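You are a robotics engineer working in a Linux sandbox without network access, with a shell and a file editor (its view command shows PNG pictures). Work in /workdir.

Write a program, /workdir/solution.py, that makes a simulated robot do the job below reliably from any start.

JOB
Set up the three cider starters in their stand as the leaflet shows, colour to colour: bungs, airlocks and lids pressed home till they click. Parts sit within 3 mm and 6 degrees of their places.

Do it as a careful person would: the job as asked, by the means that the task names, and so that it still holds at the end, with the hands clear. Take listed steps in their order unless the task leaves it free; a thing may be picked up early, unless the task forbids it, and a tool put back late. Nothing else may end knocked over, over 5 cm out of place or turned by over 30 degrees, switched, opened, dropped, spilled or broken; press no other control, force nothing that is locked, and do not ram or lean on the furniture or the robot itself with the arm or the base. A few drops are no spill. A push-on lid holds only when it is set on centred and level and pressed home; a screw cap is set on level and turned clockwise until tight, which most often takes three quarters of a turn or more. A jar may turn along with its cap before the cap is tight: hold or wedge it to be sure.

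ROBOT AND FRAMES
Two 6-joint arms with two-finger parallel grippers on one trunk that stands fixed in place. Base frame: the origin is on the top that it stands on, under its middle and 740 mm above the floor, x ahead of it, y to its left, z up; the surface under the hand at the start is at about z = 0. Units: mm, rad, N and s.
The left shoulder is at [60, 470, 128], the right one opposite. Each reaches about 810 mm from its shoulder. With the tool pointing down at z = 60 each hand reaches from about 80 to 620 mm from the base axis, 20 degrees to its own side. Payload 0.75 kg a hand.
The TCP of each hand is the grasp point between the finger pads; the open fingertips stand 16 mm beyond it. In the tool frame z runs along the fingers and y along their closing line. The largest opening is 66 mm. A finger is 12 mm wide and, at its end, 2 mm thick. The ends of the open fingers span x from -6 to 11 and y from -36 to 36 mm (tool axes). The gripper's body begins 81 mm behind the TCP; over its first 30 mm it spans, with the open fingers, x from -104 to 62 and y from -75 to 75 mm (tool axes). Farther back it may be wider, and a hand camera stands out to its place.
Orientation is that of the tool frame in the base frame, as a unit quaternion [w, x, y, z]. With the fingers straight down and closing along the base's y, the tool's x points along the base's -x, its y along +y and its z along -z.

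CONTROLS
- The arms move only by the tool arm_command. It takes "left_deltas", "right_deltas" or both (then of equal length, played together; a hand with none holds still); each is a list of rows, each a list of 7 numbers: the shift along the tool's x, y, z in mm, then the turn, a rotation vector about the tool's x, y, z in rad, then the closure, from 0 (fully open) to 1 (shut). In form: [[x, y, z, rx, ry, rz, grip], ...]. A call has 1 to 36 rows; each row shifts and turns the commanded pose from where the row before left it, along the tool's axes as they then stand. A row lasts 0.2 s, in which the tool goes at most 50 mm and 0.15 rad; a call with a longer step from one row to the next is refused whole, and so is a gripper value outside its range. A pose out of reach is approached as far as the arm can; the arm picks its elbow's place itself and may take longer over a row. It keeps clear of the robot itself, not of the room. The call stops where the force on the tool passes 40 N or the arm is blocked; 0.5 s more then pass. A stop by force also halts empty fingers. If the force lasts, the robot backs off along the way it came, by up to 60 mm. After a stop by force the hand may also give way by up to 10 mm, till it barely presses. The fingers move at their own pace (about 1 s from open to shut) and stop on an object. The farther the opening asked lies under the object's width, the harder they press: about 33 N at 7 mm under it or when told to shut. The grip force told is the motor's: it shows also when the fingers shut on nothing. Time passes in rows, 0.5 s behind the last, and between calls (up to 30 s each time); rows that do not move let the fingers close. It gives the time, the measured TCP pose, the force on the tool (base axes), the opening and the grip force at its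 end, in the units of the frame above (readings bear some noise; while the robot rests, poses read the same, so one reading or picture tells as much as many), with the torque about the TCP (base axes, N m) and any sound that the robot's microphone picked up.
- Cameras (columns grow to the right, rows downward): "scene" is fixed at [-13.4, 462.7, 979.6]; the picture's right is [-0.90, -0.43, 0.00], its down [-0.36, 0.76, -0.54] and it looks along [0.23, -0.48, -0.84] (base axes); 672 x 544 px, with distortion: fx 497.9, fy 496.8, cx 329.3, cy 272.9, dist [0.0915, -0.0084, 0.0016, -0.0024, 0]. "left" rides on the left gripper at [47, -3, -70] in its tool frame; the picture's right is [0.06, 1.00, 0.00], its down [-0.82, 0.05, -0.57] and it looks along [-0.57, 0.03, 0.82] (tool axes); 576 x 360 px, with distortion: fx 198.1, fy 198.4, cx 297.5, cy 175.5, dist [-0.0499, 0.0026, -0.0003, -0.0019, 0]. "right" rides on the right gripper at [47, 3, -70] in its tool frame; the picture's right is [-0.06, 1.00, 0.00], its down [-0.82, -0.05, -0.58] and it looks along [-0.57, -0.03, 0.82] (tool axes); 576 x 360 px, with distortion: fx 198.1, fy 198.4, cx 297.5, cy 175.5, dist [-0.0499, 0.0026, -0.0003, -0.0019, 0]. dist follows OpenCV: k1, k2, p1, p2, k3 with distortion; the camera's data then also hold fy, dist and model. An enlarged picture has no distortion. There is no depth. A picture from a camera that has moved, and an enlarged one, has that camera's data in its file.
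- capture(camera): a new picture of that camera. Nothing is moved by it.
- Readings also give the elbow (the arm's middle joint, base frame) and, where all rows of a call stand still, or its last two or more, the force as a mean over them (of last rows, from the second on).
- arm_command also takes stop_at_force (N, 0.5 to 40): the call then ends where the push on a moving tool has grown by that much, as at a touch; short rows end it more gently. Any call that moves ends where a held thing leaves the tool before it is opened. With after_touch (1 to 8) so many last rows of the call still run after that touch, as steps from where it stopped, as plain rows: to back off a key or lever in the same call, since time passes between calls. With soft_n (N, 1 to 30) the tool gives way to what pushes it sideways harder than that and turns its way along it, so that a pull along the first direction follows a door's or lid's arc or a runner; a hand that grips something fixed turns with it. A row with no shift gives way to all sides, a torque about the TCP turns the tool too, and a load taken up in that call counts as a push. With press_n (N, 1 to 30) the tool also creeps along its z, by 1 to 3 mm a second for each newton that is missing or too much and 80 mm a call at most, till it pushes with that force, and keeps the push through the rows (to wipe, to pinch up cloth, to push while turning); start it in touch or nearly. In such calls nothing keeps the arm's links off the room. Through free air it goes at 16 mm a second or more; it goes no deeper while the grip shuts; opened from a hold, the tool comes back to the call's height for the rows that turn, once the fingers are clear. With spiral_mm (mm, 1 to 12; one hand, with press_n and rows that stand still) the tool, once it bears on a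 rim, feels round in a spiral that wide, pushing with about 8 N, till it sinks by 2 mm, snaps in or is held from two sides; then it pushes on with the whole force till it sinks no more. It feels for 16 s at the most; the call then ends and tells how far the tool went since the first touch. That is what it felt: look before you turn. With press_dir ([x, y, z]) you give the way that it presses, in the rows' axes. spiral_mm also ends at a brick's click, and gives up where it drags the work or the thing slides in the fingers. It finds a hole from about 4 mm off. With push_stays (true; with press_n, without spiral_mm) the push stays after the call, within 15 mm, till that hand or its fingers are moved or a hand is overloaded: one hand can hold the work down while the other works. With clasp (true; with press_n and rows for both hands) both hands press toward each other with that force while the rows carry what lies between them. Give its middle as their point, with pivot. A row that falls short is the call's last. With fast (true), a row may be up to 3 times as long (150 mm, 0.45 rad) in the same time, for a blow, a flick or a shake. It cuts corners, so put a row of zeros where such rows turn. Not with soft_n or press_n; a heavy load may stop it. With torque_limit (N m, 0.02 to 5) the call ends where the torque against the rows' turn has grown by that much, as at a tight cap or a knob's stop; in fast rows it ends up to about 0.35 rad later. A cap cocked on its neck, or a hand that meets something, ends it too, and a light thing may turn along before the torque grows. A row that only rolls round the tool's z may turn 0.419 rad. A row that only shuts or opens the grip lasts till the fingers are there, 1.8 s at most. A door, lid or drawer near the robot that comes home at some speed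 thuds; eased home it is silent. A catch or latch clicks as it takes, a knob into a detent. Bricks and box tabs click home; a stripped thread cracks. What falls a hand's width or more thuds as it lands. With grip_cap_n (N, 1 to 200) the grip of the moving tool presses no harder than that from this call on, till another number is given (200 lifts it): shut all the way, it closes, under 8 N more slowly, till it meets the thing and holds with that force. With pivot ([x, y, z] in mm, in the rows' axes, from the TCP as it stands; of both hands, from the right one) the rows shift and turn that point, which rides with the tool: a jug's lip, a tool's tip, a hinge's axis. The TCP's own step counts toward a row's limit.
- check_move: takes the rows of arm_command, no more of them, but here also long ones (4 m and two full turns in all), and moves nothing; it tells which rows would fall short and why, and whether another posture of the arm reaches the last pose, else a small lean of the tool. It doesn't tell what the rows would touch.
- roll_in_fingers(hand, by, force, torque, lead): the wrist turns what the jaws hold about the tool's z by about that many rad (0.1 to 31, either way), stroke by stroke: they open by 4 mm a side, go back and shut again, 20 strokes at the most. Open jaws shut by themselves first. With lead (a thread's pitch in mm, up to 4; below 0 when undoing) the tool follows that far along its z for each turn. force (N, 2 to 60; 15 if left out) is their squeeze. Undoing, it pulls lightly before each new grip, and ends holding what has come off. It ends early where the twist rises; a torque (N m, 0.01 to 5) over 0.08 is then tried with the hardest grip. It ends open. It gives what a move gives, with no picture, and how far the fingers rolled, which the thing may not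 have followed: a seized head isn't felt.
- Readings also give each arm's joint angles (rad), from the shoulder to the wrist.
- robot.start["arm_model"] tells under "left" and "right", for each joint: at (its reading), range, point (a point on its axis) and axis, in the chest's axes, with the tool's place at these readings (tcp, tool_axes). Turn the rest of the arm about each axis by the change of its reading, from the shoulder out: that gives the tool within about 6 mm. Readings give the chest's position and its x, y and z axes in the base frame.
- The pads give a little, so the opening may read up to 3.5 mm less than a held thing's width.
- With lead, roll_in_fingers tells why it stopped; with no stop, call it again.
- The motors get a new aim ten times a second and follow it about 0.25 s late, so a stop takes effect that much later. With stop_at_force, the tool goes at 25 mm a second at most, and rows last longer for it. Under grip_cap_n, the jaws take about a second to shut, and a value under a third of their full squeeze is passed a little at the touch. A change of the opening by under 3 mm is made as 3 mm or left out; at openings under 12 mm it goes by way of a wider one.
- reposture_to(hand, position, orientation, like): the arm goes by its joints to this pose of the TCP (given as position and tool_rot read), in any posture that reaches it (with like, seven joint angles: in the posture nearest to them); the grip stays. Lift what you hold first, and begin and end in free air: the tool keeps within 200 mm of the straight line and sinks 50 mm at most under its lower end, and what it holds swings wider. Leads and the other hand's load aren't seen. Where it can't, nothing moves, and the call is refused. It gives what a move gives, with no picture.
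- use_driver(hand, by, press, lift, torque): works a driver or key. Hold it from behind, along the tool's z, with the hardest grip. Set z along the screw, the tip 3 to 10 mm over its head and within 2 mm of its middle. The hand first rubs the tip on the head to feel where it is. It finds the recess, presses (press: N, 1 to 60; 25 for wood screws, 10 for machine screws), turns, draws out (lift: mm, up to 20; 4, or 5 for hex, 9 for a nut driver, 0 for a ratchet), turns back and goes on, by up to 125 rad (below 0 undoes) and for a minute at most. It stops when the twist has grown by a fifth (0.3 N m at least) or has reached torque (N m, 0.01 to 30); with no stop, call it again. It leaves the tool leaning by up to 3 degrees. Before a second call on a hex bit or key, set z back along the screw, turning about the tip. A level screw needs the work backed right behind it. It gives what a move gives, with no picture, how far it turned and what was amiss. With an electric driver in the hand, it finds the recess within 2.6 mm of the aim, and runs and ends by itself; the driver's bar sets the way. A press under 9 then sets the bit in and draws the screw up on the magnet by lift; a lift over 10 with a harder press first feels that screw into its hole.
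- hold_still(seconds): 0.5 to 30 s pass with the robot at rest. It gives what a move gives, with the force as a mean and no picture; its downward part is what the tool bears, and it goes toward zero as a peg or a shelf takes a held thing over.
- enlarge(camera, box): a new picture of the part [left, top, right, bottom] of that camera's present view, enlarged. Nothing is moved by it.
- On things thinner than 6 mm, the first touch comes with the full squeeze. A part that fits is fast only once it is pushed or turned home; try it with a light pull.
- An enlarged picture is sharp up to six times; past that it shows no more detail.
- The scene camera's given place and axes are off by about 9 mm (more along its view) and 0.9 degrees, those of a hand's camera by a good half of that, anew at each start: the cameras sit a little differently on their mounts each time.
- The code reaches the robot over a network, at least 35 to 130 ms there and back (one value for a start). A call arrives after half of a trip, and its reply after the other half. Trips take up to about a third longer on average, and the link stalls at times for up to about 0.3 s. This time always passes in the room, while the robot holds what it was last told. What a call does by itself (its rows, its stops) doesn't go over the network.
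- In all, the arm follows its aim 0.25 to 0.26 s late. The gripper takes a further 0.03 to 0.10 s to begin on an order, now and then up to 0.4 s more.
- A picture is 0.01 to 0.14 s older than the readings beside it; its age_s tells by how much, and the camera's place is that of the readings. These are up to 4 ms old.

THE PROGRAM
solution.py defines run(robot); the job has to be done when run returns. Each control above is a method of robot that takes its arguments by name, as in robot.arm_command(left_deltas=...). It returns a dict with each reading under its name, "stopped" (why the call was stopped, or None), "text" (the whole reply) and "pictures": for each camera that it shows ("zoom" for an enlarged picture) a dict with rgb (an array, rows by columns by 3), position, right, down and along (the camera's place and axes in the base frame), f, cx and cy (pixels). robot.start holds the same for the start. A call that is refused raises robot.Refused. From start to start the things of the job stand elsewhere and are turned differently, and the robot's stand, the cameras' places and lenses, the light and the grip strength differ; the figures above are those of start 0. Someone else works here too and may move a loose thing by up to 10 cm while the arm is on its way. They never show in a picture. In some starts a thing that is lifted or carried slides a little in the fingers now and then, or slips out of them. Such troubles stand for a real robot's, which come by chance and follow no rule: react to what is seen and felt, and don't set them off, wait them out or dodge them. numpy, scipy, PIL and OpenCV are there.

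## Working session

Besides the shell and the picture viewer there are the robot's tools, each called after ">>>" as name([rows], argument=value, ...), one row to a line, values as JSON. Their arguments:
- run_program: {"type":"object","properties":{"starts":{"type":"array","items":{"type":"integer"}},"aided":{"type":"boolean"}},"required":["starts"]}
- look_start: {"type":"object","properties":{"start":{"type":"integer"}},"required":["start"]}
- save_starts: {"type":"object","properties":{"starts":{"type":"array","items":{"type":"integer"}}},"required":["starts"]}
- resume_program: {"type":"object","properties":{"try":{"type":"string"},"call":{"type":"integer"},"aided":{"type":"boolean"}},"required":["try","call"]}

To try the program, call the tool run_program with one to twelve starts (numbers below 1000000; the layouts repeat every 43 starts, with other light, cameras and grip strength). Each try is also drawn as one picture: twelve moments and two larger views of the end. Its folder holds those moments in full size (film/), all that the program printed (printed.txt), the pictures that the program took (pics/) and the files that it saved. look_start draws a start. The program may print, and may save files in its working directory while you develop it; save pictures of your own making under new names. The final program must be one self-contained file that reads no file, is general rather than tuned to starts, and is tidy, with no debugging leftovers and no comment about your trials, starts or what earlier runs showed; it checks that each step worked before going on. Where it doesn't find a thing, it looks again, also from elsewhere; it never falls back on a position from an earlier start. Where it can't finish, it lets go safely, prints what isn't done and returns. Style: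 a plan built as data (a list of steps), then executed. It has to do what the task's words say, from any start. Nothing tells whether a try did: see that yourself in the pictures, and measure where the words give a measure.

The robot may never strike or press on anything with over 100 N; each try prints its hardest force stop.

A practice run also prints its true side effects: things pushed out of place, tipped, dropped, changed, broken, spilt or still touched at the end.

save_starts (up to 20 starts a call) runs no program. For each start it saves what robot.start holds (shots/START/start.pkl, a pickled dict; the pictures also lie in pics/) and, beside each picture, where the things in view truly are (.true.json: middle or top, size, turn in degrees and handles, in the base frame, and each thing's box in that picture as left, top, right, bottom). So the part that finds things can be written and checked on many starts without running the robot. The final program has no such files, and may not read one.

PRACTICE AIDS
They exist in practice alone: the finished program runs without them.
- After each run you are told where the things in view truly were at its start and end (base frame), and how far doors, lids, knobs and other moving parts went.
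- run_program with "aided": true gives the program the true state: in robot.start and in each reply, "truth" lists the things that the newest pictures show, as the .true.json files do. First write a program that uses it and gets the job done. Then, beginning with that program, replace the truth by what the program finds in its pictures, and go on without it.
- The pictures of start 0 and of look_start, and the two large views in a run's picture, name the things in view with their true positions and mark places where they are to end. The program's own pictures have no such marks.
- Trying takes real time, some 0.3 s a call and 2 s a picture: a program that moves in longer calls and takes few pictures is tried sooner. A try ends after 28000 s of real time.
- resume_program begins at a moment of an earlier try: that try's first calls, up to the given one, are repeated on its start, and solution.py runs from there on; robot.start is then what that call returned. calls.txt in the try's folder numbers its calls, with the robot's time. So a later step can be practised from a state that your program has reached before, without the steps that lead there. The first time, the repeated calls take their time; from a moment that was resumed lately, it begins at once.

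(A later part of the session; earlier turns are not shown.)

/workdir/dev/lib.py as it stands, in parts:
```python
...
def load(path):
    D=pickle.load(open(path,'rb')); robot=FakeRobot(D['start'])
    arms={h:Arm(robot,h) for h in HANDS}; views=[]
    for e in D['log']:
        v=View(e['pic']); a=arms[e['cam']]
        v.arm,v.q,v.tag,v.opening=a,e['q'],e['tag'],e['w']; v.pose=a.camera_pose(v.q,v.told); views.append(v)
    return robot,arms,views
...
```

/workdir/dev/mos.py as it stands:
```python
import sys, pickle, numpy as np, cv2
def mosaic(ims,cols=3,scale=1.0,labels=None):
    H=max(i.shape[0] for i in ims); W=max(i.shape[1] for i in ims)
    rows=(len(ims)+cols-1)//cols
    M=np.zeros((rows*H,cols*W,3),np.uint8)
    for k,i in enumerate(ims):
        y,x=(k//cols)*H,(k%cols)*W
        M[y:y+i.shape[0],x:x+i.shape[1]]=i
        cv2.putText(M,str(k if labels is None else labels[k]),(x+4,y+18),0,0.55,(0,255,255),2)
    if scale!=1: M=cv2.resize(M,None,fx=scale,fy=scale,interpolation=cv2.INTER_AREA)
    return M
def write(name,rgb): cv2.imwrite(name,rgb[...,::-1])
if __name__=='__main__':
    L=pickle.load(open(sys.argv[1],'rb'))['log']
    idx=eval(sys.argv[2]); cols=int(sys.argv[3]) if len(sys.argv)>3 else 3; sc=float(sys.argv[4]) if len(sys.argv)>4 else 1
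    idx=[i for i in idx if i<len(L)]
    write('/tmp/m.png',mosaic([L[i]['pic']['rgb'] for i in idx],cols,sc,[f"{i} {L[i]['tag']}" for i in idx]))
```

```bash
cd /workdir && cat src/60_room.py src/70_world.py src/80_plan.py
```

```text
# --------------------------------------------------------------- clearance

def balls(points, radius):
    return np.c_[points, np.full(len(points), radius)]


def finger_balls(opening):
    z = np.array([16, 9, 1, -9, -20, -33, -47, -61, -75])
    back, front, thick = (np.interp(-z, [-16, 20, 60], v) for v in ([-2.3, -15.2, -20], [7.7, 15, 20], [1.5, 17.6, 32]))
    points = np.vstack([np.c_[x, y + opening / 2, z] for x, y in
                        ((back, 0 * z), (front, 0 * z), (back, thick / 3), (front, thick), ((back + front) / 2, thick))])
    return balls(np.r_[points, points * [1, -1, 1]], 0)


# The hand's body and camera, and the forearm and upper arm by their share of the link: balls with a margin.
HAND_BALLS = np.vstack([
    balls(grid([-17, 17], span(-66, 66, 22), [-94]), 17),
    balls(grid([48], [-9, 9], [-70, -90]), 19),
    balls(grid([-82, -55], [-12, 12], [-113, -130]), 26),
    balls(grid([-15, 15], [-15, 15], [-115, -140]), 30),
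    balls(grid([0], [0], [-170, -200]), 40),
])
# Solids of each kind: (half sizes of a box, or radius and half height of a cylinder; height of the middle).
SOLIDS = {
    "stand": [((150, 48, 16), 0)], "holder": [((85, 22, 13), 0)],
    "bottle": [((28, 44), -17), ((23, 4), 31), ((17, 13), 48)],
    "bung": [((16.5, 7), 6), ((11.7, 6), -7)], "airlock": [((17, 23), 10), ((4, 10), -23)],
    "bell": [((11, 17), 0)], "lid": [((20.5, 5.5), 0)],
    "mast": [((56, 40), 40), ((38, 600), 600)], "base": [((112, 10), 10), ((66, 75), 75)],
    "leaflet": [((3, 212, 145), 143)], "prop": [((60, 212, 60), 60)],
}


def part_balls(kind):
    """Points on a part's surface, in its own frame."""
    profile = [(size[0], z + h) for size, z in SOLIDS[kind] for h in np.linspace(-size[1], size[1], 2 + int(size[1] / 15))]
    return balls(rings(*profile)[::4], 0)


def distance(kind, pose, points):
    """The distance of points from a thing's surface; below zero inside."""
    local, least = (points - origin(pose)) @ pose[:3, :3], np.inf
    for size, z in SOLIDS[kind]:
        flat = abs(local - z * Z)
        over = (flat if len(size) == 3 else np.stack([norm(flat[..., :2]), flat[..., 2]], -1)) - size
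        least = np.minimum(least, norm(np.maximum(over, 0)) + np.minimum(over.max(-1), 0))
    return least


def arm_balls(arm, q, opening):
    """Balls (x, y, z, radius) that cover an arm at the joint readings q."""
    pose = arm.true_pose(q)
    elbow, wrist = np.moveaxis(arm.chain.links(q)[2][..., 2:4, None, :], -3, 0)
    share = np.linspace(0, 1, 7)[:, None]
    hand = np.vstack([finger_balls(opening), HAND_BALLS])
    points = np.concatenate([place(pose, hand[:, :3]), elbow + share * (wrist - elbow)], -2)
    return points, np.r_[hand[:, 3], [50] * len(share)]


# ------------------------------------------------------------------- world

@dataclass(eq=False)
class Thing:
    kind: str
    colour: str = None
    pose: np.ndarray = None
    seat: "Thing" = None
    landmark: Landmark = None

    def __str__(self):
        return self.kind if self.colour in (None, "white") else "%s %s" % (self.colour, self.kind)


def resting(kind, pose):
    """The nearest pose in which a thing of this kind rests on the table."""
    tilt, z = min(RESTS[kind], key=lambda rest: abs(rest[0] - np.arccos(np.clip(pose[2, 2], -1, 1))))
    along = axis(pose) if 0.1 < tilt < 3 else pose[:3, 0]
    return frame([pose[0, 3], pose[1, 3], z], rot(np.arctan2(along[1], along[0]) * Z) @ rot(tilt * Y))


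def clusters(found, radius):
    """Groups finds (score, view, fit) by place, the best supported group first."""
    while found:
        spots = np.array([origin(fit.pose)[:2] for _, _, fit in found])
        near = norm(spots[:, None] - spots) < radius
        weights = np.array([score for score, _, _ in found]) ** 6
        members = near[np.argmax(near @ weights)]
        yield sorted((f for f, member in zip(found, members) if member), key=lambda f: -f[0])
        found = [f for f, member in zip(found, members) if not member]


class World:
    """What is known of the things and the room, and the looking that finds it out."""

    # Hand poses, for the left arm and mirrored for the right one: bearing and distance from the
    # shoulder, height, and the hand's yaw, lean and sideways tip.
    PARK = (0.2, 250, 250, 0, 0, 0)
    SURVEY = [(0.4, 280, 230, -0.6, -0.4, -0.2), (0.3, 250, 290, -1.5, 0.4, -0.2), (0.5, 420, 280, -1.3, 0.4, 0),
              (1.6, 290, 230, -2.1, -0.2, -0.2), (1.1, 440, 280, -1.2, -0.6, -0.2), (0.8, 480, 260, 2.1, -0.5, 0.2),
              (0.8, 410, 280, 1.7, -0.5, -0.1), (0.15, 250, 270, 1.1, 0.3, 0), (0.3, 260, 260, 0.7, -0.3, 0)]
    WALL_HEIGHT = 290
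    FINGER_BOX = (168, 90, 428, 252)
    ON_TABLE = np.r_[100, 100, 0.1, 1e-3, 1e-3, 0.5]

    def __init__(self, robot):
        self.arms = [Arm(robot, name) for name in HANDS]
        self.stand, self.holder, self.leaflet = Thing("stand"), Thing("holder"), Thing("leaflet")
        self.parts = [Thing(kind, "white" if kind == "bell" else colour) for kind in KINDS for colour in COLOURS]
        self.walls = np.array([660.0, 600.0, -560.0])
        self.sightings = []

    @staticmethod
    def station(arm, bearing, reach, height, yaw, lean, tip):
        s = -arm.side
        pose = frame(arm.chain.shoulder * [1, 1, 0] + reach * heading(s * bearing) + height * Z,
                     hand_pose(s * (bearing + yaw), lean) @ rot(s * tip * X))
        return arm.joints(pose)

    def see_fingers(self, arm):
        """Finds the open fingers in the hand's own picture, which tells where its camera sits."""
        view = arm.look(self.FINGER_BOX)
        view.pose = arm.camera_in_hand()
        edges = finger_edges(arm.opening)
        guess = best_shift([view], edges, None, frame(), grid(span(-18, 18, 1.5), span(-18, 18, 1.5), span(-16, 16, 8)), 4)
        fit = fit_shape([view], edges, None, guess, [5, 5, 8, 0.02, 0.02, 0.03], (12, 8, 5, 3, 2))
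        if fit.support > 0.85:
            self.sightings.append(Sighting(view, Landmark(frame(), np.r_[[0.1] * 3, [1e-3] * 3], False), fit, True))
        return fit.support > 0.85

    def first_survey(self):
        views = []
        for arm in self.arms:
            arm.move(self.station(arm, *self.PARK))
        for arm in self.arms:
            fingers = 0
            for spot in self.SURVEY:
                arm.move(self.station(arm, *spot))
                arm.wait()
                views.append(arm.look())
                if fingers < 2:
                    fingers += self.see_fingers(arm)
            arm.move(self.station(arm, *self.PARK))
        self.first_calibration(views)
        self.find_room(views)
        self.find_parts(views, self.parts)

    def first_calibration(self, views):
        """Calibrates the arms on the small parts: first roughly on the coloured ones, then on all."""
        fingers = list(self.sightings)
        for doubt, radius, limits in (((8, 0.05), 90, (60, 40, 25, 15, 10, 7, 5, 4, 3)), ((2, 0.015), 15, (6, 4, 3, 3))):
            self.sightings = list(fingers)
            found = [(kind, colour, (score, view, fit)) for view in views for score, kind, colour, fit in small_parts(view, doubt)
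                     if score > 0.7 and (kind != "bell" or radius < 50)]
            for key in dict.fromkeys(f[:2] for f in found):
                for group in list(clusters([f[2] for f in found if f[:2] == key], radius))[:3 if key[0] == "bell" else 1]:
                    landmark = Landmark(resting(key[0], group[0][2].pose), self.ON_TABLE)
                    self.sightings += [Sighting(view, landmark, fit) for _, view, fit in group]
            calibrate(self.arms, self.sightings, limits)
            for view in views:
                view.pose = view.arm.camera_pose(view.q, view.told)

    def find_room(self, views):
        """Finds the walls, the stand, the holder and the leaflet."""
        table = cv2.blur(top_view(views, ["table"], 0)["table"], (5, 5))
        xs, ys = TABLE
        ahead = np.percentile(table[:, abs(ys) < 560], 75, axis=1) < 0.6
        beside = np.percentile(table[(xs > 200) & (xs < 620)], 60, axis=0) < 0.6
        self.walls = np.array([min(xs[ahead & (xs > 600)], default=xs[-1]), min(ys[beside & (ys > 540)], default=ys[-1]),
                               max(ys[beside & (ys < -540)], default=ys[0])])
        for thing in (self.stand, self.holder, self.leaflet):
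            score, pose = match(views, *PATTERNS[thing.kind])
            if score > PATTERN_SCORES[thing.kind]:
                thing.pose = nudge(pose, RESTS[thing.kind][0][1] * Z)
        if self.stand.pose is not None:
            self.stand.pose = fit_shape(facing(views, self.stand.pose), OUTLINES["stand"], None, self.stand.pose, [5, 5, 0.1, 1e-3, 1e-3, 0.05]).pose

    def taken(self, kind, pose, but):
        """Whether something else is known to be where a thing seems to be."""
        others = [t for t in self.parts + [self.stand] if t.pose is not None and t not in but]
        return any(distance(t.kind, t.pose, origin(pose)) < (20 if kind == "bottle" else 5) for t in others)

    def find_parts(self, views, wanted):
        """Looks for the wanted parts anywhere in the views.  Gives those that it found."""
        found = []
        if any(t.kind == "bottle" for t in wanted):
            for score, colour, pose in bottles(views):
                thing = next((t for t in wanted if (t.kind, t.colour) == ("bottle", colour) and t not in found), None)
                if thing and not self.taken("bottle", pose, set(wanted) - set(found)):
                    thing.pose = pose
                    found.append(thing)
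        seen = [(kind, colour, (score, view, fit)) for view in views for score, kind, colour, fit in small_parts(view) if score > 0.55]
        groups = [(sum(f[0] ** 6 for f in group), key, group) for key in dict.fromkeys(f[:2] for f in seen)
                  for group in clusters([f[2] for f in seen if f[:2] == key], 15)]
        for weight, key, group in sorted(groups, key=lambda g: -g[0]):
            pose = resting(key[0], group[0][2].pose)
            rivals = [t for t in wanted if (t.kind, t.colour) == key and t not in found]
            if rivals and weight > 0.08 and not self.taken(key[0], pose, set(wanted) - set(found)):
                thing = min(rivals, key=lambda t: 1e3 if t.pose is None else norm(origin(t.pose) - origin(pose)))
                thing.pose = resting(key[0], fit_shape([f[1] for f in group], OUTLINES[key[0]], key[1], pose, self.ON_TABLE, (3, 2)).pose)
                found.append(thing)
        return found

    def obstacles(self, ignore=()):
        found = [("mast", frame())] + [("base", frame(arm.chain.shoulder * [1, 1, 0])) for arm in self.arms]
        found += [(t.kind, t.pose) for t in self.parts + [self.stand, self.holder] if t.pose is not None and t not in ignore]
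        if self.leaflet.pose is not None:
            found += [("leaflet", self.leaflet.pose @ frame(rotation=rot(LEAFLET_LEAN * Y))), ("prop", self.leaflet.pose @ frame(85 * X))]
        return found

    def room_for(self, points, radii, ignore=()):
        """The least distance of each set of balls from the walls and the things, up to 60 mm."""
        x, y, z = np.moveaxis(points, -1, 0)
        low_walls = np.maximum(np.minimum(self.walls[0] - x, y - self.walls[2]), z - self.WALL_HEIGHT)
        room = np.minimum(np.minimum(low_walls, self.walls[1] - y) + 10, 60.0 + radii)
        for kind, pose in self.obstacles(ignore):
            size = max(norm(np.array(size)) + abs(height) for size, height in SOLIDS[kind])
            near = (abs(x - pose[0, 3]) < size + 70) & (abs(y - pose[1, 3]) < size + 70) & (z < pose[2, 3] + size + 70)
            room[near] = np.minimum(room[near], distance(kind, pose, points[near]))
        return (room - radii).min(-1)

    def clearance(self, arm, q, opening, load=None, ignore=(), alone=False):
        """How clear an arm is at the joint readings q, with a load (kind, pose in the hand)."""
        points, radii = arm_balls(arm, q, opening)
        room = np.minimum(self.room_for(points, radii, ignore), (points[..., 2] - radii).min(-1) + 5)
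        other = self.arms[self.arms.index(arm) - 1]
        for point, radius in () if alone else zip(*(v[-13::2] for v in arm_balls(other, other.q, 0))):
            room = np.minimum(room, (norm(points[..., radii > 0, :] - point) - radii[radii > 0]).min(-1) - radius - 60)
        if load is not None:
            points = place(arm.true_pose(q) @ load[1], part_balls(load[0])[:, :3])
            room = np.minimum.reduce([room, self.room_for(points, 0, ignore), points[..., 2].min(-1)])
        return room


# ---------------------------------------------------------------- planning

@dataclass
class Grip:
    """How a kind of part is held.  Heights are along the part's axis, from its middle."""
    width: float
    height: float
    depth: float       # how far beyond the TCP the pads meet the part
    lowest: float      # the fingertips stay above this height
    hover: float       # how far above its place the part is looked at and carried
    leans: tuple       # degrees between the fingers and the part's axis, the best one first

    def poses(self):
        """The hand's poses in the part's frame, by lean and spin."""
        turn = hand_pose(SPINS, np.radians(self.leans)[:, None])
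        poses = frame(self.height * Z - turn @ [2, 0, self.depth], turn)
        tips = place(poses, np.array([[-2.3, 0, 16], [7.7, 0, 16]]))[..., 2].min(-1)
        return nudge(poses, np.maximum(self.lowest - tips, 0)[..., None] * Z)


SPINS = np.radians(span(0, 345, 15))
GRIPS = {
    "bottle": Grip(34, 57, 3, 40, 55, (0, 12, -12, 25, -25, 40, 55)),
    "bung": Grip(33, 8, 9, 1, 50, (0, 12, -12, 25, -25, 38, 50)),
    "airlock": Grip(34, 12, 5, -13, 55, (55, 65, 78, 90, -60, -75, -90, 0, 15, -15, 30)),
    "bell": Grip(22, 13, 11, 7, 55, (0, 12, -12, 25, -25, 38, 50)),
    "lid": Grip(41, 1, 11, -3.3, 45, (0, 12, -12, 25, -25, 38, 50)),
}
FINGER_GAP = 8


def postures(world, arm, thing, pose, hands=None):
    """For each way to hold a thing at a pose: the cost, and the joint readings there and above it."""
    grip = GRIPS[thing.kind]
    hands = (pose @ (grip.poses() if hands is None else hands))[..., None, :, :]
    q, above = (arm.joints(np.repeat(nudge(hands, z * Z), 2, -3), np.array([False, True])) for z in (0, grip.hover))
    both = np.stack([q, above])
    room, wrist = arm.chain.room(both).min(0), np.nan_to_num(abs(both[..., 4]).min(0))
    good = (room > 0.07) & (wrist > 0.25) & (np.nan_to_num(abs(q - above)).max(-1) < 0.7) & (abs(hands[..., 2, 1]) < 0.12)
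    before, thing.pose = thing.pose, pose
    path = np.linspace(q[good], above[good], 4)
    clear = world.clearance(arm, path, grip.width + 2 * FINGER_GAP, alone=True).min(0) if good.any() else 0
    thing.pose = before
    cost = np.full(room.shape, np.inf)
    cost[good] = (np.where(clear > 2.5, (np.maximum(8 - clear, 0) / 3) ** 2, np.inf) + (np.maximum(0.35 - room[good], 0) / 0.2) ** 2
                  + (np.maximum(0.7 - wrist[good], 0) / 0.4) ** 2 + abs(q[good]) @ [0, 0, 0, 0.3, 0, 0.1] + 0.3 * (q[good][:, 4] < 0))
    return cost, q, above


def route(world, arm, goal, load=None, ignore=()):
    """Joint waypoints to a goal that keep clear of everything, and keep a bottle upright."""
    rng = np.random.default_rng(0)
    ends = np.array([arm.q, goal])
    lifted = [arm.joints(nudge(arm.true_pose(q), z * Z), q[4] < 0) for q in ends for z in (30, 70, 120, 180)]
    mixed = [np.linspace(*ends, 20)[rng.integers(20)] + rng.normal(size=6) * [0.25, 0.3, 0.3, 0.1, 0.3, 0.3] for _ in range(120)]
    nodes = np.vstack([ends, lifted, world.station(arm, *world.PARK), mixed])

    def clearance(q):
        room = world.clearance(arm, q, arm.opening, load, ignore)
        if load is not None and load[0] == "bottle":
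            room = np.where((arm.true_pose(q) @ load[1])[..., 2, 2] > np.cos(0.3), room, -1)
        return room

    nodes = nodes[(arm.chain.room(nodes) > 0.05) | (np.arange(len(nodes)) < 2)]
    room = clearance(nodes)
    nodes, room = (v[(room > 15) | (np.arange(len(room)) < 2)] for v in (nodes, room))
    lengths = norm((nodes[:, None] - nodes) * [2, 2, 2, 0.7, 1, 0.4]) + 0.3
    checked = set()
    for _ in range(400):
        _, previous = dijkstra(lengths, indices=0, return_predecessors=True)
        if previous[1] < 0:
            break
        way = [1]
        while way[0]:
            way.insert(0, previous[way[0]])
        for a, b in zip(way, way[1:]):
            if (a, b) not in checked:
                path = np.linspace(nodes[a], nodes[b], int(lengths[a, b] * 14) + 3)
                run = np.r_[0, np.cumsum(norm(np.diff(origin(arm.chain.pose(path)), axis=0)))]
                needed = np.minimum(np.minimum(room[a] + 0.1 * run, room[b] + 0.1 * (run[-1] - run)), 20) - 2
                if (clearance(path) < needed).any():
                    lengths[a, b] = lengths[b, a] = np.inf
                    break
                checked.add((a, b))
        else:
            return nodes[way[1:]]
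    raise Trouble("no clear way for the %s arm" % arm.name)
```

```bash
cd /workdir && cat dev/rec.py dev/x.py dev/e7.py dev/lib.py dev/show.py; ls runs; ls runs/013_start6; ls runs/013_start6/film; ls start0 start0/pics
```

```text
import pickle, time, traceback
np.set_printoptions(suppress=True, linewidth=200, precision=2)
class Rec:
    """dev wrapper: records every call"""
    def __init__(s, robot): s.robot=robot; s.start=robot.start; s.Refused=robot.Refused; s.log=[]; s.tag=''; s.truth={}; s.t=0
    def __getattr__(s, name):
        def f(**k):
            r=getattr(s.robot,name)(**k)
            s.t=r.get('t',s.t)
            s.log.append(dict(name=name,args=k,reply=r,tag=s.tag))
            return r
        return f
    def save(s, **more):
        pickle.dump(dict(start=s.start,log=s.log,**more),open('log.pkl','wb'))
def truth_list(start):
    out=[]
    for t in start.get('truth') or []:
        n=t['name']; w=n.split()
        kind={'bottle stand':'stand','float bell':'bell','airlock holder':'holder','leaflet':'leaflet'}.get(n) or {'bottle':'bottle','bung':'bung','airlock':'airlock','lid':'lid'}.get(w[-1])
        out.append((kind,w[0] if w[0] in COLOURS else ('white' if kind=='bell' else None),t))
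    return out
def check_world(w,start):
    T=truth_list(start); A=[];B=[];N=[]
    for t in w.parts+[w.stand]:
        cand=[np.array(x['centre'][:2]) for k,c,x in T if k==t.kind and c==t.colour]
        if t.pose is None: print('   MISSING',t)
        elif cand: A.append(origin(t.pose)[:2]); B.append(min(cand,key=lambda p:norm(p-A[-1]))); N.append(str(t))
    if not A: return frame()
    A=np.array(A);B=np.array(B); ok=norm(A-B)<40
    for _ in range(2):
        a,b=A[ok]-A[ok].mean(0),B[ok]-B[ok].mean(0); th=np.arctan2((a[:,0]*b[:,1]-a[:,1]*b[:,0]).sum(),(a*b).sum())
        R=rot(th*Z)[:2,:2]; t=B[ok].mean(0)-R@A[ok].mean(0); e=norm(A@R.T+t-B); ok=e<6
    print('gauge',t.round(1),np.degrees(th).round(2),'err',e.round(1),'BAD' if e.max()>5 else '',[n for n,x in zip(N,e) if x>5],'walls',w.walls,'holder',None if w.holder.pose is None else origin(w.holder.pose)[:2],'leaflet',None if w.leaflet.pose is None else origin(w.leaflet.pose)[:2])
    return frame(np.r_[t,0],rot(th*Z))
# experiment helpers
def part(w,k,c): return [t for t in w.parts if (t.kind,t.colour)==(k,c)][0]
def choose(w,t,target,arms=None,leans=None):
    best=(np.inf,)
    for a in arms or w.arms:
        c1,q1,u1=postures(w,a,t,t.pose); c2,q2,u2=postures(w,a,t,target)
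        for i,l in enumerate(GRIPS[t.kind].leans):
            if leans and l not in leans: continue
            c=c1[i].min()+c2[i].min()+.3*i
            if c<best[0]:
                j=np.unravel_index(c1[i].argmin(),c1[i].shape); k=np.unravel_index(c2[i].argmin(),c2[i].shape)
                best=(c,a,i,j[0],u1[i][j],u2[i][k])
    print('choice',t,best[0],best[1].name,GRIPS[t.kind].leans[best[2]],best[4],best[5]); return best[1:]
def go(w,a,q,load=None,ignore=()):
    for p in route(w,a,q,load,ignore): a.move(p,.6 if load else 1)
def snap(R,a,tag,pts=None):
    R.tag=tag; v=a.look(); R.log[-1]['pose']=v.pose; R.log[-1]['hand']=a.pose; R.log[-1]['cam']=a.name; z=None
    if pts is not None: z=a.zoom(v,pts); R.log[-1]['pose']=z.pose; R.log[-1]['hand']=a.pose; R.log[-1]['cam']=a.name
    return v,z
def true_of(R,t):
    for e in R.log[::-1]:
        for k,c,x in truth_list(e['reply']):
            if (k,c)==(t.kind,t.colour) and (k!='bell' or t.pose is None or norm(np.array(x['centre'][:2])-origin(t.pose)[:2])<30): return x['centre'],x['tilt']
def box(kind,pose): return place(pose,part_balls(kind)[:,:3])
def say(a,r,what): print('  %-10s t%.0f'%(what,r['t']),origin(a.pose).round(1),'F',r[a.name+'_force'],'w',a.opening,'stop',r['stopped'],'|',' '.join(l for l in r['text'].split('\n') if not l.startswith(('left','right','t:','chest'))))
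def pick(R,w,t,a,i,j,up):
    g=GRIPS[t.kind]; a.set_opening(g.width+2*FINGER_GAP); go(w,a,up); a.wait()
    v,z=snap(R,a,'hover '+str(t),box(t.kind,t.pose))
    E=OUTLINES[t.kind]; p=best_shift([v],E,t.colour,t.pose,grid(span(-6,6,1),span(-6,6,1),[0]))
    f=fit_shape([z],E,t.colour,p,[3,3,.5,.005,.005,.1],(8,5,3,2)); print('  seen',t,gap(t.pose,f.pose),'sup %.2f'%f.support,true_of(R,t)); t.pose=resting(t.kind,f.pose)
    H=t.pose@g.poses()[i,j]
    a.glide(nudge(H,25*Z)); print('  miss1',gap(a.pose,nudge(H,25*Z))[:3]); print('  settle',a.settle(nudge(H,25*Z),1.0))
    a.glide(H); print('  miss2',gap(a.pose,H)[:3]); n=len(R.log); print('  settle',a.settle(H),len(R.log)-n)
    snap(R,a,'open '+str(t),box(t.kind,t.pose))
    a.set_opening(0); say(a,a.reply,'closed')
    G=inverse(a.pose)@t.pose
    snap(R,a,'closed '+str(t),box(t.kind,t.pose))
    a.glide(nudge(H,g.hover*Z)); say(a,a.reply,'lifted'); a.wait()
    v,z=snap(R,a,'lifted '+str(t),box(t.kind,a.pose@G))
    f=fit_shape([z],E,t.colour,a.pose@G,[2,2,2,.05,.05,.05],(8,5,3,2)); print('  in hand',gap(G,inverse(a.pose)@f.pose),'sup %.2f'%f.support,origin(f.pose),true_of(R,t))
    t.pose=None
    return G,inverse(a.pose)@f.pose
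def aim(a,G,target):
    """hand pose that puts the held thing on target with least turn"""
    now=a.pose@G
    return frame(origin(target),rot(swing(axis(now),axis(target)))@now[:3,:3])@inverse(G)
def down_rows(a,mm,n=1): return [list(a.pose[:3,:3].T@(-Z*mm))+[0,0,0,a.closure]]*n
def press(a,f,n=5,**k):
    r=a.command([[0]*6+[a.closure]]*n,press_n=f,press_dir=list(a.pose[:3,:3].T@-Z),**k); a.lag=np.zeros(6); say(a,r,'press %d'%f); return r
def release(R,w,t,a):
    a.set_opening(GRIPS[t.kind].width+2*FINGER_GAP); say(a,a.reply,'opened'); a.glide(nudge(a.pose,50*Z)); a.wait()
    snap(R,a,'after '+str(t),box(t.kind,t.pose)); print('  placed',origin(t.pose),true_of(R,t))
def run(robot):
    R=Rec(robot); w=World(R)
    try:
        w.first_survey(); check_world(w,R.start)
        t=part(w,'bottle','red'); seat=lambda:w.stand.pose@frame([95,4,16-22+61])
        a,i,j,u1,u2=choose(w,t,seat()); G,G2=pick(R,w,t,a,i,j,u1)
        go(w,a,a.exact_joints(nudge(a.true_pose(u2),10*Z),u2),('bottle',G)); a.wait()
        v,z=snap(R,a,'over socket',box('bottle',seat()))
        f=fit_shape([v],OUTLINES['stand'],None,w.stand.pose,[3,3,.5,.003,.003,.01]); print('stand',gap(w.stand.pose,f.pose),f.support)
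        H=aim(a,G,nudge(seat(),27*Z)); a.glide(H); print('settle',a.settle(H)); snap(R,a,'near socket',box('bottle',seat())); print(origin(a.pose@G),true_of(R,t))
        for k in range(5):
            a.follow(a.exact_joints(nudge(H,-(k+1)*7*Z),a.q),.3); say(a,a.reply,'down'); snap(R,a,'down'); print(origin(a.pose@G),true_of(R,t))
        t.pose=a.pose@G; release(R,w,t,a); bottle=t; t.pose=seat()
        t=part(w,'bung','red'); seat=lambda:bottle.pose@frame([0,0,62])
        a0=a; a,i,j,u1,u2=choose(w,t,seat())
        if a is not a0: go(w,a0,w.station(a0,*w.PARK))
        G,G2=pick(R,w,t,a,i,j,u1)
        go(w,a,u2,('bung',G2)); a.wait(); snap(R,a,'over bottle',box('bottle',bottle.pose))
        H=aim(a,G2,nudge(seat(),17*Z)); a.glide(H); print('settle',a.settle(H)); snap(R,a,'near bottle',box('bung',nudge(seat(),8*Z))); print(origin(a.pose@G2),true_of(R,t),true_of(R,bottle))
        for k in range(3):
            a.follow(a.exact_joints(nudge(H,-(k+1)*5*Z),a.q),.3); say(a,a.reply,'down'); snap(R,a,'down'); print(origin(a.pose@G2),true_of(R,t))
        for f in (5,12,20,30):
            press(a,f); snap(R,a,'press'); print(origin(a.pose@G2),true_of(R,t))
        t.pose=seat(); release(R,w,t,a)
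    finally: R.save()
import sys, pickle, glob, time, numpy as np, cv2
sys.path.insert(0,'/workdir/dev')
from mos import mosaic, write
for _f in sorted(glob.glob('/workdir/src/*.py')):
    exec(compile(open(_f).read(),_f,'exec'))
class FakeRobot:
    def __init__(s,start): s.start=start
def load(path):
    D=pickle.load(open(path,'rb')); robot=FakeRobot(D['start'])
    arms={h:Arm(robot,h) for h in HANDS}; views=[]
    for e in D['log']:
        v=View(e['pic']); a=arms[e['cam']]
        v.arm,v.q,v.tag,v.opening=a,e['q'],e['tag'],e['w']; v.pose=a.camera_pose(v.q,v.told); views.append(v)
    return robot,arms,views
def inkpic(v):
    im=np.zeros(v.rgb.shape,np.float32)
    for n,c in dict(table=(70,60,40),wood=(120,60,0),dark=(0,0,90),white=(255,255,255),red=(255,0,0),green=(0,255,0),yellow=(255,255,0)).items():
        w=v.ink[n][...,None]/255.; im=im*(1-w)+w*np.array(c)
    return im.astype(np.uint8)
def truth_list(start):
    out=[]
    for t in start['truth']:
        n=t['name']; w=n.split()
        kind={'bottle stand':'stand','float bell':'bell','airlock holder':'holder','leaflet':'leaflet'}.get(n) or {'bottle':'bottle','bung':'bung','airlock':'airlock','lid':'lid'}[w[-1]]
        out.append((kind,w[0] if w[0] in COLOURS else ('white' if kind=='bell' else None),t))
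    return out
def draw(im,v,edges,colour,pose,c=(255,0,255),S=1):
    for ink,pts,px,nr,keep in v.contour(edges,colour,pose):
        for p in px[keep]: cv2.circle(im,tuple(np.round((p+.5)*S-.5).astype(int)),0 if S==1 else 1,c,-1)
def load_cal(path):
    r,arms,V=load(path+'/log.pkl'); C=pickle.load(open(path+'/cal.pkl','rb'))
    for h,a in arms.items(): a.errors=C['errors'][h]
    for v in V: v.pose=v.arm.camera_pose(v.q,v.told)
    return r,arms,V,C['G']
exec(open('/workdir/dev/rec.py').read())
class Replay:
    """plays back a recorded log"""
    class Refused(Exception): pass
        D=pickle.load(open(path+'/log.pkl','rb')); s.start=D['start']; s.log=D['log']; s.i=0; s.D=D
    def __getattr__(s,name):
        def f(**k):
            while s.log[s.i]['name']!=name: s.i+=1
            s.i+=1; return s.log[s.i-1]['reply']
        return f
import sys,pickle; sys.path.insert(0,'/workdir/dev')
from mos import *
L=pickle.load(open(sys.argv[1]+'/log.pkl','rb'))['log']
P=[(i,e) for i,e in enumerate(L) if e['name'] in('capture','enlarge') and eval(sys.argv[2],dict(i=i,tag=e['tag'],zoom=e['name']=='enlarge'))]
print([(i,e['tag']) for i,e in P])
write('/tmp/m.png',mosaic([list(e['reply']['pictures'].values())[0]['rgb'] for i,e in P],int(sys.argv[3]),float(sys.argv[4]),[f"{i} {e['tag']}" for i,e in P]))
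002_start0
003_start1
004_start0
005_start0
006_start1
006_start3
006_start8
007_start10
007_start12
007_start15
007_start3
007_start7
007_start8
008_start12
009_start12
010_start0
010_start1
010_start10
010_start11
010_start2
010_start3
010_start4
010_start5
010_start6
010_start7
010_start8
010_start9
011_start3
011_start6
012_start3
012_start6
013_start6
calls.txt
film
film.png
log.pkl
pics
printed.txt
solution.py
00_0s.png
01_12s.png
02_27s.png
03_46s.png
04_59s.png
05_73s.png
06_86s.png
07_111s.png
08_124s.png
09_149s.png
10_166s.png
11_183s.png
start0:
pics

start0/pics:
000_left.json
000_left.png
000_right.json
000_right.png
000_scene.json
000_scene.png
```

View /workdir/start0/pics/000_scene.png

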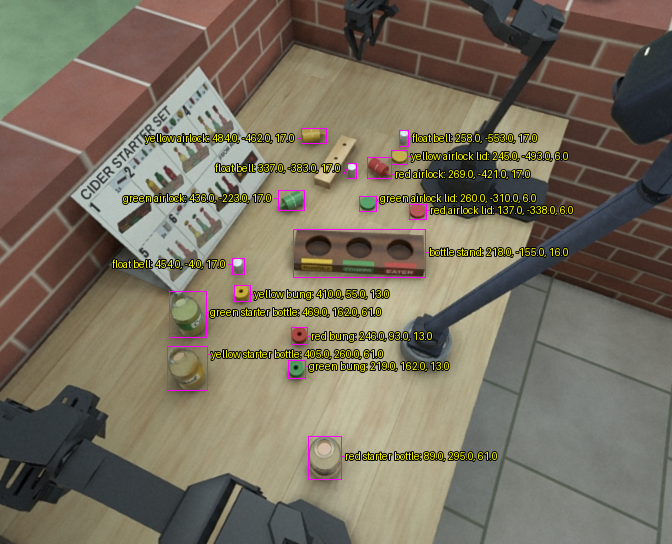

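View /workdir/runs/013_start6/film.png

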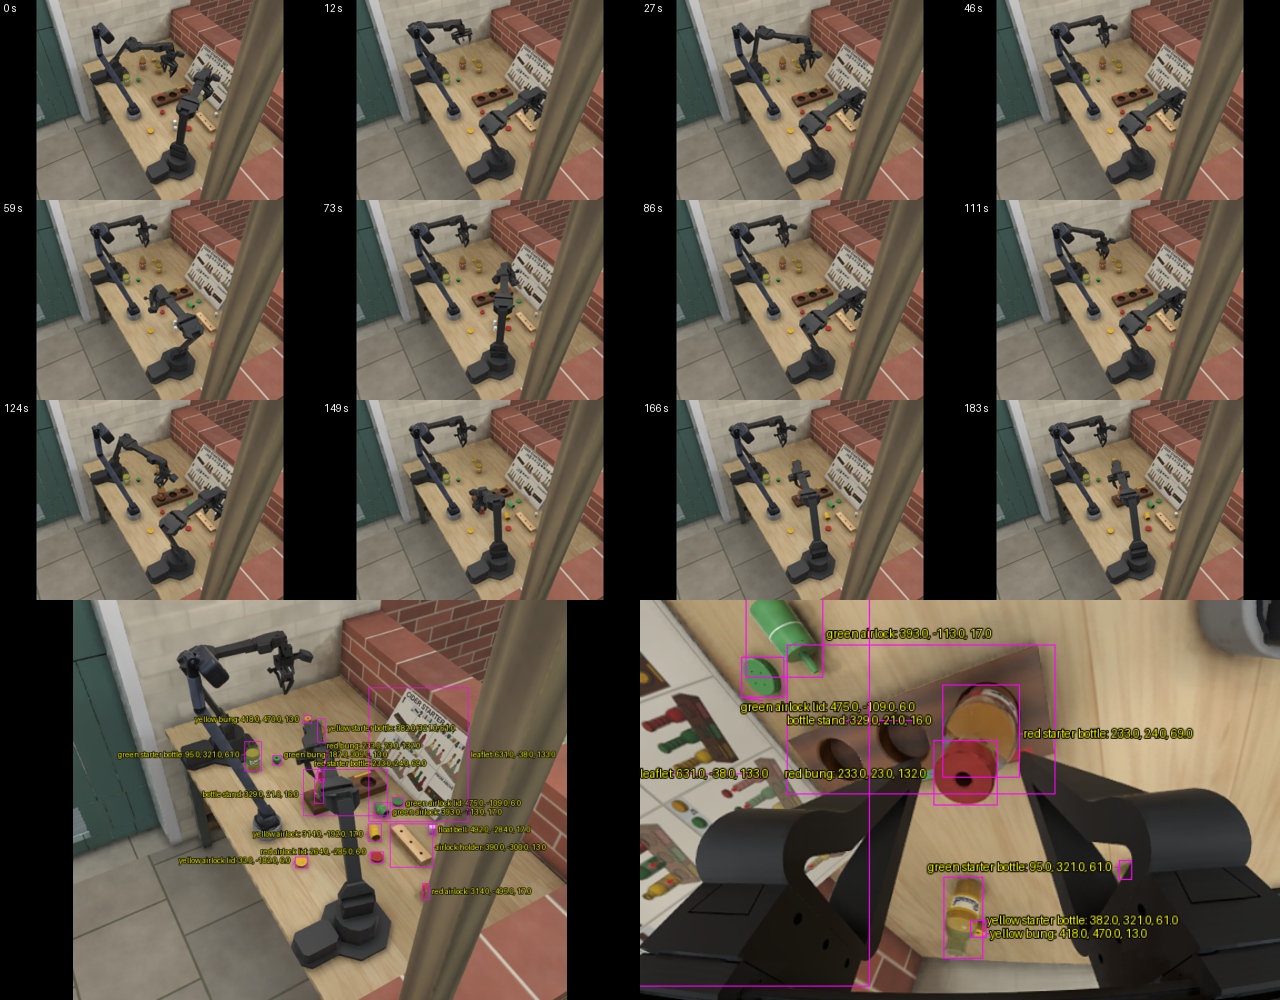

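```bash
cd /workdir && cat runs/013_start6/printed.txt; tail -60 runs/013_start6/calls.txt | cut -c1-200; python3 - <<'E'
import pickle
L=pickle.load(open('/workdir/runs/013_start6/log.pkl','rb'))['log']
e=[x for x in L if x['name']=='arm_command'][-5]
print(e['args']); print({k:v for k,v in e['reply'].items() if k!='text'}); print(e['reply']['text'])
E
```

```text
gauge [-7.1  0.2] 0.49 err [1.  1.8 0.5 1.3 0.9 0.6 0.5 0.5 0.9 0.7 0.7 0.5 0.3 0.6 0.7 0.4]  [] walls [ 744.  720. -728.] holder [ 392. -304.] leaflet [544. -44.]
choice red bottle 0.0584921748922784 left 0 [-0.19 -0.35  2.11  0.08  1.43 -0.11] [-1.2   0.47  1.04  0.07  1.68 -0.01]
  seen red bottle [ 0.3  -0.65  1.35  0.02 -0.01  0.01] sup 0.66 ([292.0, 432.0, 61.0], 0)
  miss1 [ 0.42 -0.19  0.32]
  settle 0.5552898354525388
  miss2 [-0.75  0.6  -0.55]
  settle 0.6715731341697535 2
  closed     t112 [305.8 428.5 122.3] F [0.0, -0.5, -2.1] w 32.6 stop None | 
  lifted     t114 [304.2 430.  172.3] F [2.8, -1.7, -10.6] w 32.6 stop None | 
  in hand [ 1.13 -0.26 -2.14 -0.02 -0.02 -0.03] sup 0.68 [300.75 430.7  113.84] ([290.0, 434.0, 112.0], 1)
stand [-0.29 -1.04  0.2   0.    0.    0.  ] 0.7857142857142857
settle 3.231848048983717
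[241.27  17.91 100.59] ([234.0, 21.0, 102.0], 0)
  down       t130 [242.7  18.8 153.2] F [3.4, -9.8, 0.3] w 32.6 stop None | 
[242.13  21.35  91.83] ([234.0, 26.0, 93.0], 1)
  down       t130 [240.7  17.1 148. ] F [0.7, 3.7, -0.5] w 32.6 stop None | 
[240.15  19.21  86.61] ([232.0, 23.0, 88.0], 0)
  down       t131 [241.2  16.7 139.3] F [-1.1, 0.4, -0.9] w 32.6 stop None | 
[240.43  18.78  77.94] ([232.0, 23.0, 79.0], 0)
  down       t132 [241.9  18.2 131.2] F [-0.4, -1.9, 1.4] w 32.6 stop None | 
[241.3   20.66  69.84] ([233.0, 24.0, 71.0], 0)
  down       t133 [242.7  18.2 129. ] F [2.4, -5.3, 12.1] w 32.6 stop None | 
[242.14  20.31  67.7 ] ([234.0, 24.0, 69.0], 0)
  opened     t134 [241.6  18.  126.3] F [-0.7, 0.0, 3.2] w 49.7 stop None | 
  placed [242.14  20.31  67.7 ] ([234.0, 24.0, 69.0], 0)
choice red bung 0.07972888349371442 right 0 [ 1.27  0.26  1.72 -0.03  1.17 -0.56] [ 1.24  0.68  0.63 -0.03  1.84 -0.01]
  seen red bung [-1.11  1.87  0.81 -0.    0.   -0.  ] sup 1.00 ([181.0, -82.0, 13.0], 0)
  miss1 [-0.52 -0.44  0.47]
  settle 0.8257666736913666
  miss2 [-0.24  0.97  0.19]
  settle 2.0934735121923764 6
  closed     t155 [186.  -83.1  30.4] F [2.2, 10.1, -0.1] w 25.9 stop None | 
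  lifted     t156 [187.2 -79.5  80.7] F [0.4, 0.6, -6.4] w 25.7 stop None | 
  in hand [ 1.25  1.29 -1.97 -0.18  0.02 -0.13] sup 0.24 [186.99 -79.56  65.97] ([180.0, -79.0, 64.0], 1)
settle 0.6378289859980725
[240.61  19.73 149.73] ([232.0, 20.0, 148.0], 11) ([234.0, 24.0, 69.0], 0)
  down       t171 [240.1  21.4 161.9] F [0.2, 2.1, 4.5] w 30.7 stop None | 
[242.78  20.65 146.79] ([235.0, 22.0, 144.0], 11)
  down       t172 [239.8  21.5 158.8] F [5.7, 14.9, 10.4] w 30.7 stop None | 
[242.6   20.98 143.64] ([234.0, 22.0, 142.0], 11)
  down       t173 [236.9  21.5 154. ] F [2.4, 5.8, 4.0] w 30.7 stop None | 
[239.58  21.01 138.83] ([231.0, 22.0, 136.0], 11)
  press 5    t175 [236.7  22.9 151.3] F [5.1, 14.9, 17.6] w 30.7 stop None | 
[239.4   22.43 136.14] ([231.0, 23.0, 135.0], 11)
  press 12   t176 [236.4  22.8 150.9] F [4.4, 12.2, 16.2] w 30.7 stop None | 
[239.09  22.33 135.74] ([231.0, 23.0, 135.0], 11)
  press 20   t178 [236.6  23.  150.4] F [4.3, 12.3, 23.4] w 30.7 stop None | 
[239.36  22.87 135.22] ([231.0, 24.0, 134.0], 10)
  press 30   t180 [238.   23.1 149. ] F [3.6, 14.0, 33.7] w 30.7 stop None | 
[240.88  23.27 133.85] ([232.0, 24.0, 133.0], 8)
  opened     t181 [234.8  18.4 117.3] F [0.7, 1.4, 4.0] w 48.7 stop None | 
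  placed [240.96  20.19 133.08] ([233.0, 23.0, 132.0], 0)
108 135.5 s arm_command
109 136.3 s arm_command
110 136.3 s capture
111 136.4 s enlarge
112 140.7 s arm_command
113 141.7 s arm_command
114 145.7 s arm_command
115 146.5 s arm_command
116 146.6 s capture
117 146.7 s enlarge
118 147.7 s arm_command
119 148.7 s arm_command
120 149.5 s arm_command
121 150.3 s arm_command
122 151.1 s arm_command
123 151.9 s arm_command
124 152.7 s arm_command
125 153.6 s arm_command
126 153.7 s capture
127 153.8 s enlarge
128 155.1 s arm_command
129 155.2 s capture
130 155.3 s enlarge
131 156.5 s arm_command
132 157.3 s arm_command
133 157.4 s capture
134 157.5 s enlarge
135 160.2 s arm_command
136 162.4 s arm_command
137 163.2 s arm_command
138 163.3 s capture
139 163.4 s enlarge
140 165.0 s arm_command
141 165.8 s arm_command
142 166.6 s arm_command
143 167.4 s arm_command
144 168.2 s arm_command
145 169.0 s arm_command
146 169.9 s arm_command
147 170.0 s capture
148 170.1 s enlarge
149 170.9 s arm_command
150 171.0 s capture
151 171.8 s arm_command
152 171.9 s capture
153 172.8 s arm_command
154 172.9 s capture
155 174.6 s arm_command
156 174.7 s capture
157 176.3 s arm_command
158 176.3 s capture
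159 178.0 s arm_command
160 178.1 s capture
161 179.7 s arm_command
162 179.8 s capture
163 180.8 s arm_command
164 182.0 s arm_command
165 182.8 s arm_command
166 182.9 s capture
167 183.0 s enlarge
{'right_deltas': [[0.0, 0.0, 0.0, 0.0, 0.0, 0.0, 1.0], [0.0, 0.0, 0.0, 0.0, 0.0, 0.0, 1.0], [0.0, 0.0, 0.0, 0.0, 0.0, 0.0, 1.0], [0.0, 0.0, 0.0, 0.0, 0.0, 0.0, 1.0], [0.0, 0.0, 0.0, 0.0, 0.0, 0.0, 1.0]], 'press_n': 20, 'press_dir': [np.float64(0.03523903254081592), np.float64(0.1750771097445747), np.float64(0.9839238874166403)]}
{'stopped': None, 't': 178.0, 'left_position': [295.1, 435.3, 244.0], 'left_tool_rot': [-0.023, 0.137, 0.99, 0.029], 'left_force': [1.6, -1.4, 0.1], 'left_mean force': [2.24, -0.37, 0.35], 'left_moment': [-0.02, -0.03, -0.04], 'left_gripper_width': 49.7, 'left_finger_force': 0.0, 'left_joint angles': [0.19, -0.368, 0.0, 1.892, -0.054, 1.669, -0.089], 'left_elbow': [9.1, 480.0, 428.9], 'right_position': [232.8, 23.0, 154.2], 'right_tool_rot': [0.08, -0.575, 0.811, -0.071], 'right_force': [4.3, 12.3, 23.4], 'right_mean force': [4.3, 12.97, 21.32], 'right_moment': [-0.14, 0.36, -0.06], 'right_gripper_width': 30.7, 'right_finger_force': 32.6, 'right_joint angles': [1.314, 0.583, 0.0, 0.976, -0.211, 1.553, 0.08], 'right_elbow': [115.0, -262.0, 346.0], "right joints allow a turn about the tool's z of": [2.967, -3.142], 'chest position': [0.1, 0.0, 128.1], 'chest axes': [[1.0, 0.0, 0.0001], [0.0, 1.0, 0.0], [-0.0001, 0.0, 1.0]], 'truth': [{'name': 'bottle stand', 'centre': [329.0, 21.0, 16.0], 'size': [300.0, 96.0, 32.0], 'yaw': 176.0, 'tilt': 0, 'foot_top_z': [0.0, 32.0]}, {'name': 'yellow starter bottle', 'centre': [382.0, 321.0, 61.0], 'size': [56.0, 56.0, 122.0], 'yaw': 145.0, 'tilt': 0, 'foot_top_z': [0.0, 122.0]}, {'name': 'float bell', 'centre': [492.0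, -284.0, 17.0], 'size': [22.0, 22.0, 34.0], 'yaw': -53.0, 'tilt': 0, 'foot_top_z': [0.0, 34.0]}, {'name': 'green starter bottle', 'centre': [95.0, 321.0, 61.0], 'size': [56.0, 56.0, 122.0], 'yaw': -167.0, 'tilt': 0, 'foot_top_z': [0.0, 122.0]}, {'name': 'float bell', 'centre': [206.0, -206.0, 17.0], 'size': [22.0, 22.0, 34.0], 'yaw': 150.0, 'tilt': 0, 'foot_top_z': [0.0, 34.0]}, {'name': 'red starter bottle', 'centre': [233.0, 24.0, 69.0], 'size': [56.0, 56.0, 122.0], 'yaw': -80.0, 'tilt': 1, 'foot_top_z': [8.0, 131.0]}, {'name': 'float bell', 'centre': [181.0, -252.0, 17.0], 'size': [22.0, 22.0, 34.0], 'yaw': -84.0, 'tilt': 0, 'foot_top_z': [0.0, 34.0]}, {'name': 'yellow bung', 'centre': [418.0, 470.0, 13.0], 'size': [33.0, 31.0, 26.0], 'yaw': 113.0, 'tilt': 0, 'foot_top_z': [0.0, 26.0]}, {'name': 'yellow airlock', 'centre': [314.0, -192.0, 17.0], 'size': [34.0, 34.0, 66.0], 'yaw': -110.0, 'tilt': 90, 'foot_top_z': [0.0, 34.0]}, {'name': 'yellow airlock lid', 'centre': [33.0, -182.0, 6.0], 'size': [41.0, 41.0, 11.0], 'yaw': -73.0, 'tilt': 0, 'foot_top_z': [0.0, 11.0]}, {'name': 'green bung', 'centre': [187.0, 305.0, 13.0], 'size': [33.0, 31.0, 26.0], 'yaw': 34.0, 'tilt': 0, 'foot_top_z': [0.0, 26.0]}, {'name': 'green airlock', 'centre': [393.0, -113.0, 17.0], 'size': [34.0, 34.0, 66.0], 'yaw': -84.0, 'tilt': 90, 'foot_top_z': [0.0, 34.0]}, {'name': 'green airlock lid', 'centre': [475.0, -109.0, 6.0], 'size': [41.0, 41.0, 11.0], 'yaw': -77.0, 'tilt': 0, 'foot_top_z': [0.0, 11.0]}, {'name': 'red bung', 'centre': [231.0, 24.0, 134.0], 'size': [33.0, 31.0, 26.0], 'yaw': 103.0, 'tilt': 10, 'foot_top_z': [118.0, 151.0]}, {'name': 'red airlock', 'centre': [314.0, -495.0, 17.0], 'size': [34.0, 34.0, 66.0], 'yaw': 59.0, 'tilt': 90, 'foot_top_z': [0.0, 34.0]}, {'name': 'red airlock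 lid', 'centre': [264.0, -285.0, 6.0], 'size': [41.0, 41.0, 11.0], 'yaw': -36.0, 'tilt': 0, 'foot_top_z': [0.0, 11.0]}], 'pictures': {}}
t: 178.0
left_position: [295.1, 435.3, 244.0]
left_tool_rot: [-0.023, 0.137, 0.99, 0.029]
left_force: [1.6, -1.4, 0.1]
left_mean force: [2.24, -0.37, 0.35]
left_moment: [-0.02, -0.03, -0.04]
left_gripper_width: 49.7
left_finger_force: 0.0
left_joint angles: [0.19, -0.368, 0.0, 1.892, -0.054, 1.669, -0.089]
left_elbow: [9.1, 480.0, 428.9]
right_position: [232.8, 23.0, 154.2]
right_tool_rot: [0.08, -0.575, 0.811, -0.071]
right_force: [4.3, 12.3, 23.4]
right_mean force: [4.3, 12.97, 21.32]
right_moment: [-0.14, 0.36, -0.06]
right_gripper_width: 30.7
right_finger_force: 32.6
right_joint angles: [1.314, 0.583, 0.0, 0.976, -0.211, 1.553, 0.08]
right_elbow: [115.0, -262.0, 346.0]
right joints allow a turn about the tool's z of: [2.967, -3.142]
chest position: [0.1, 0.0, 128.1]
chest axes: [[1.0, 0.0, 0.0001], [0.0, 1.0, 0.0], [-0.0001, 0.0, 1.0]]
```

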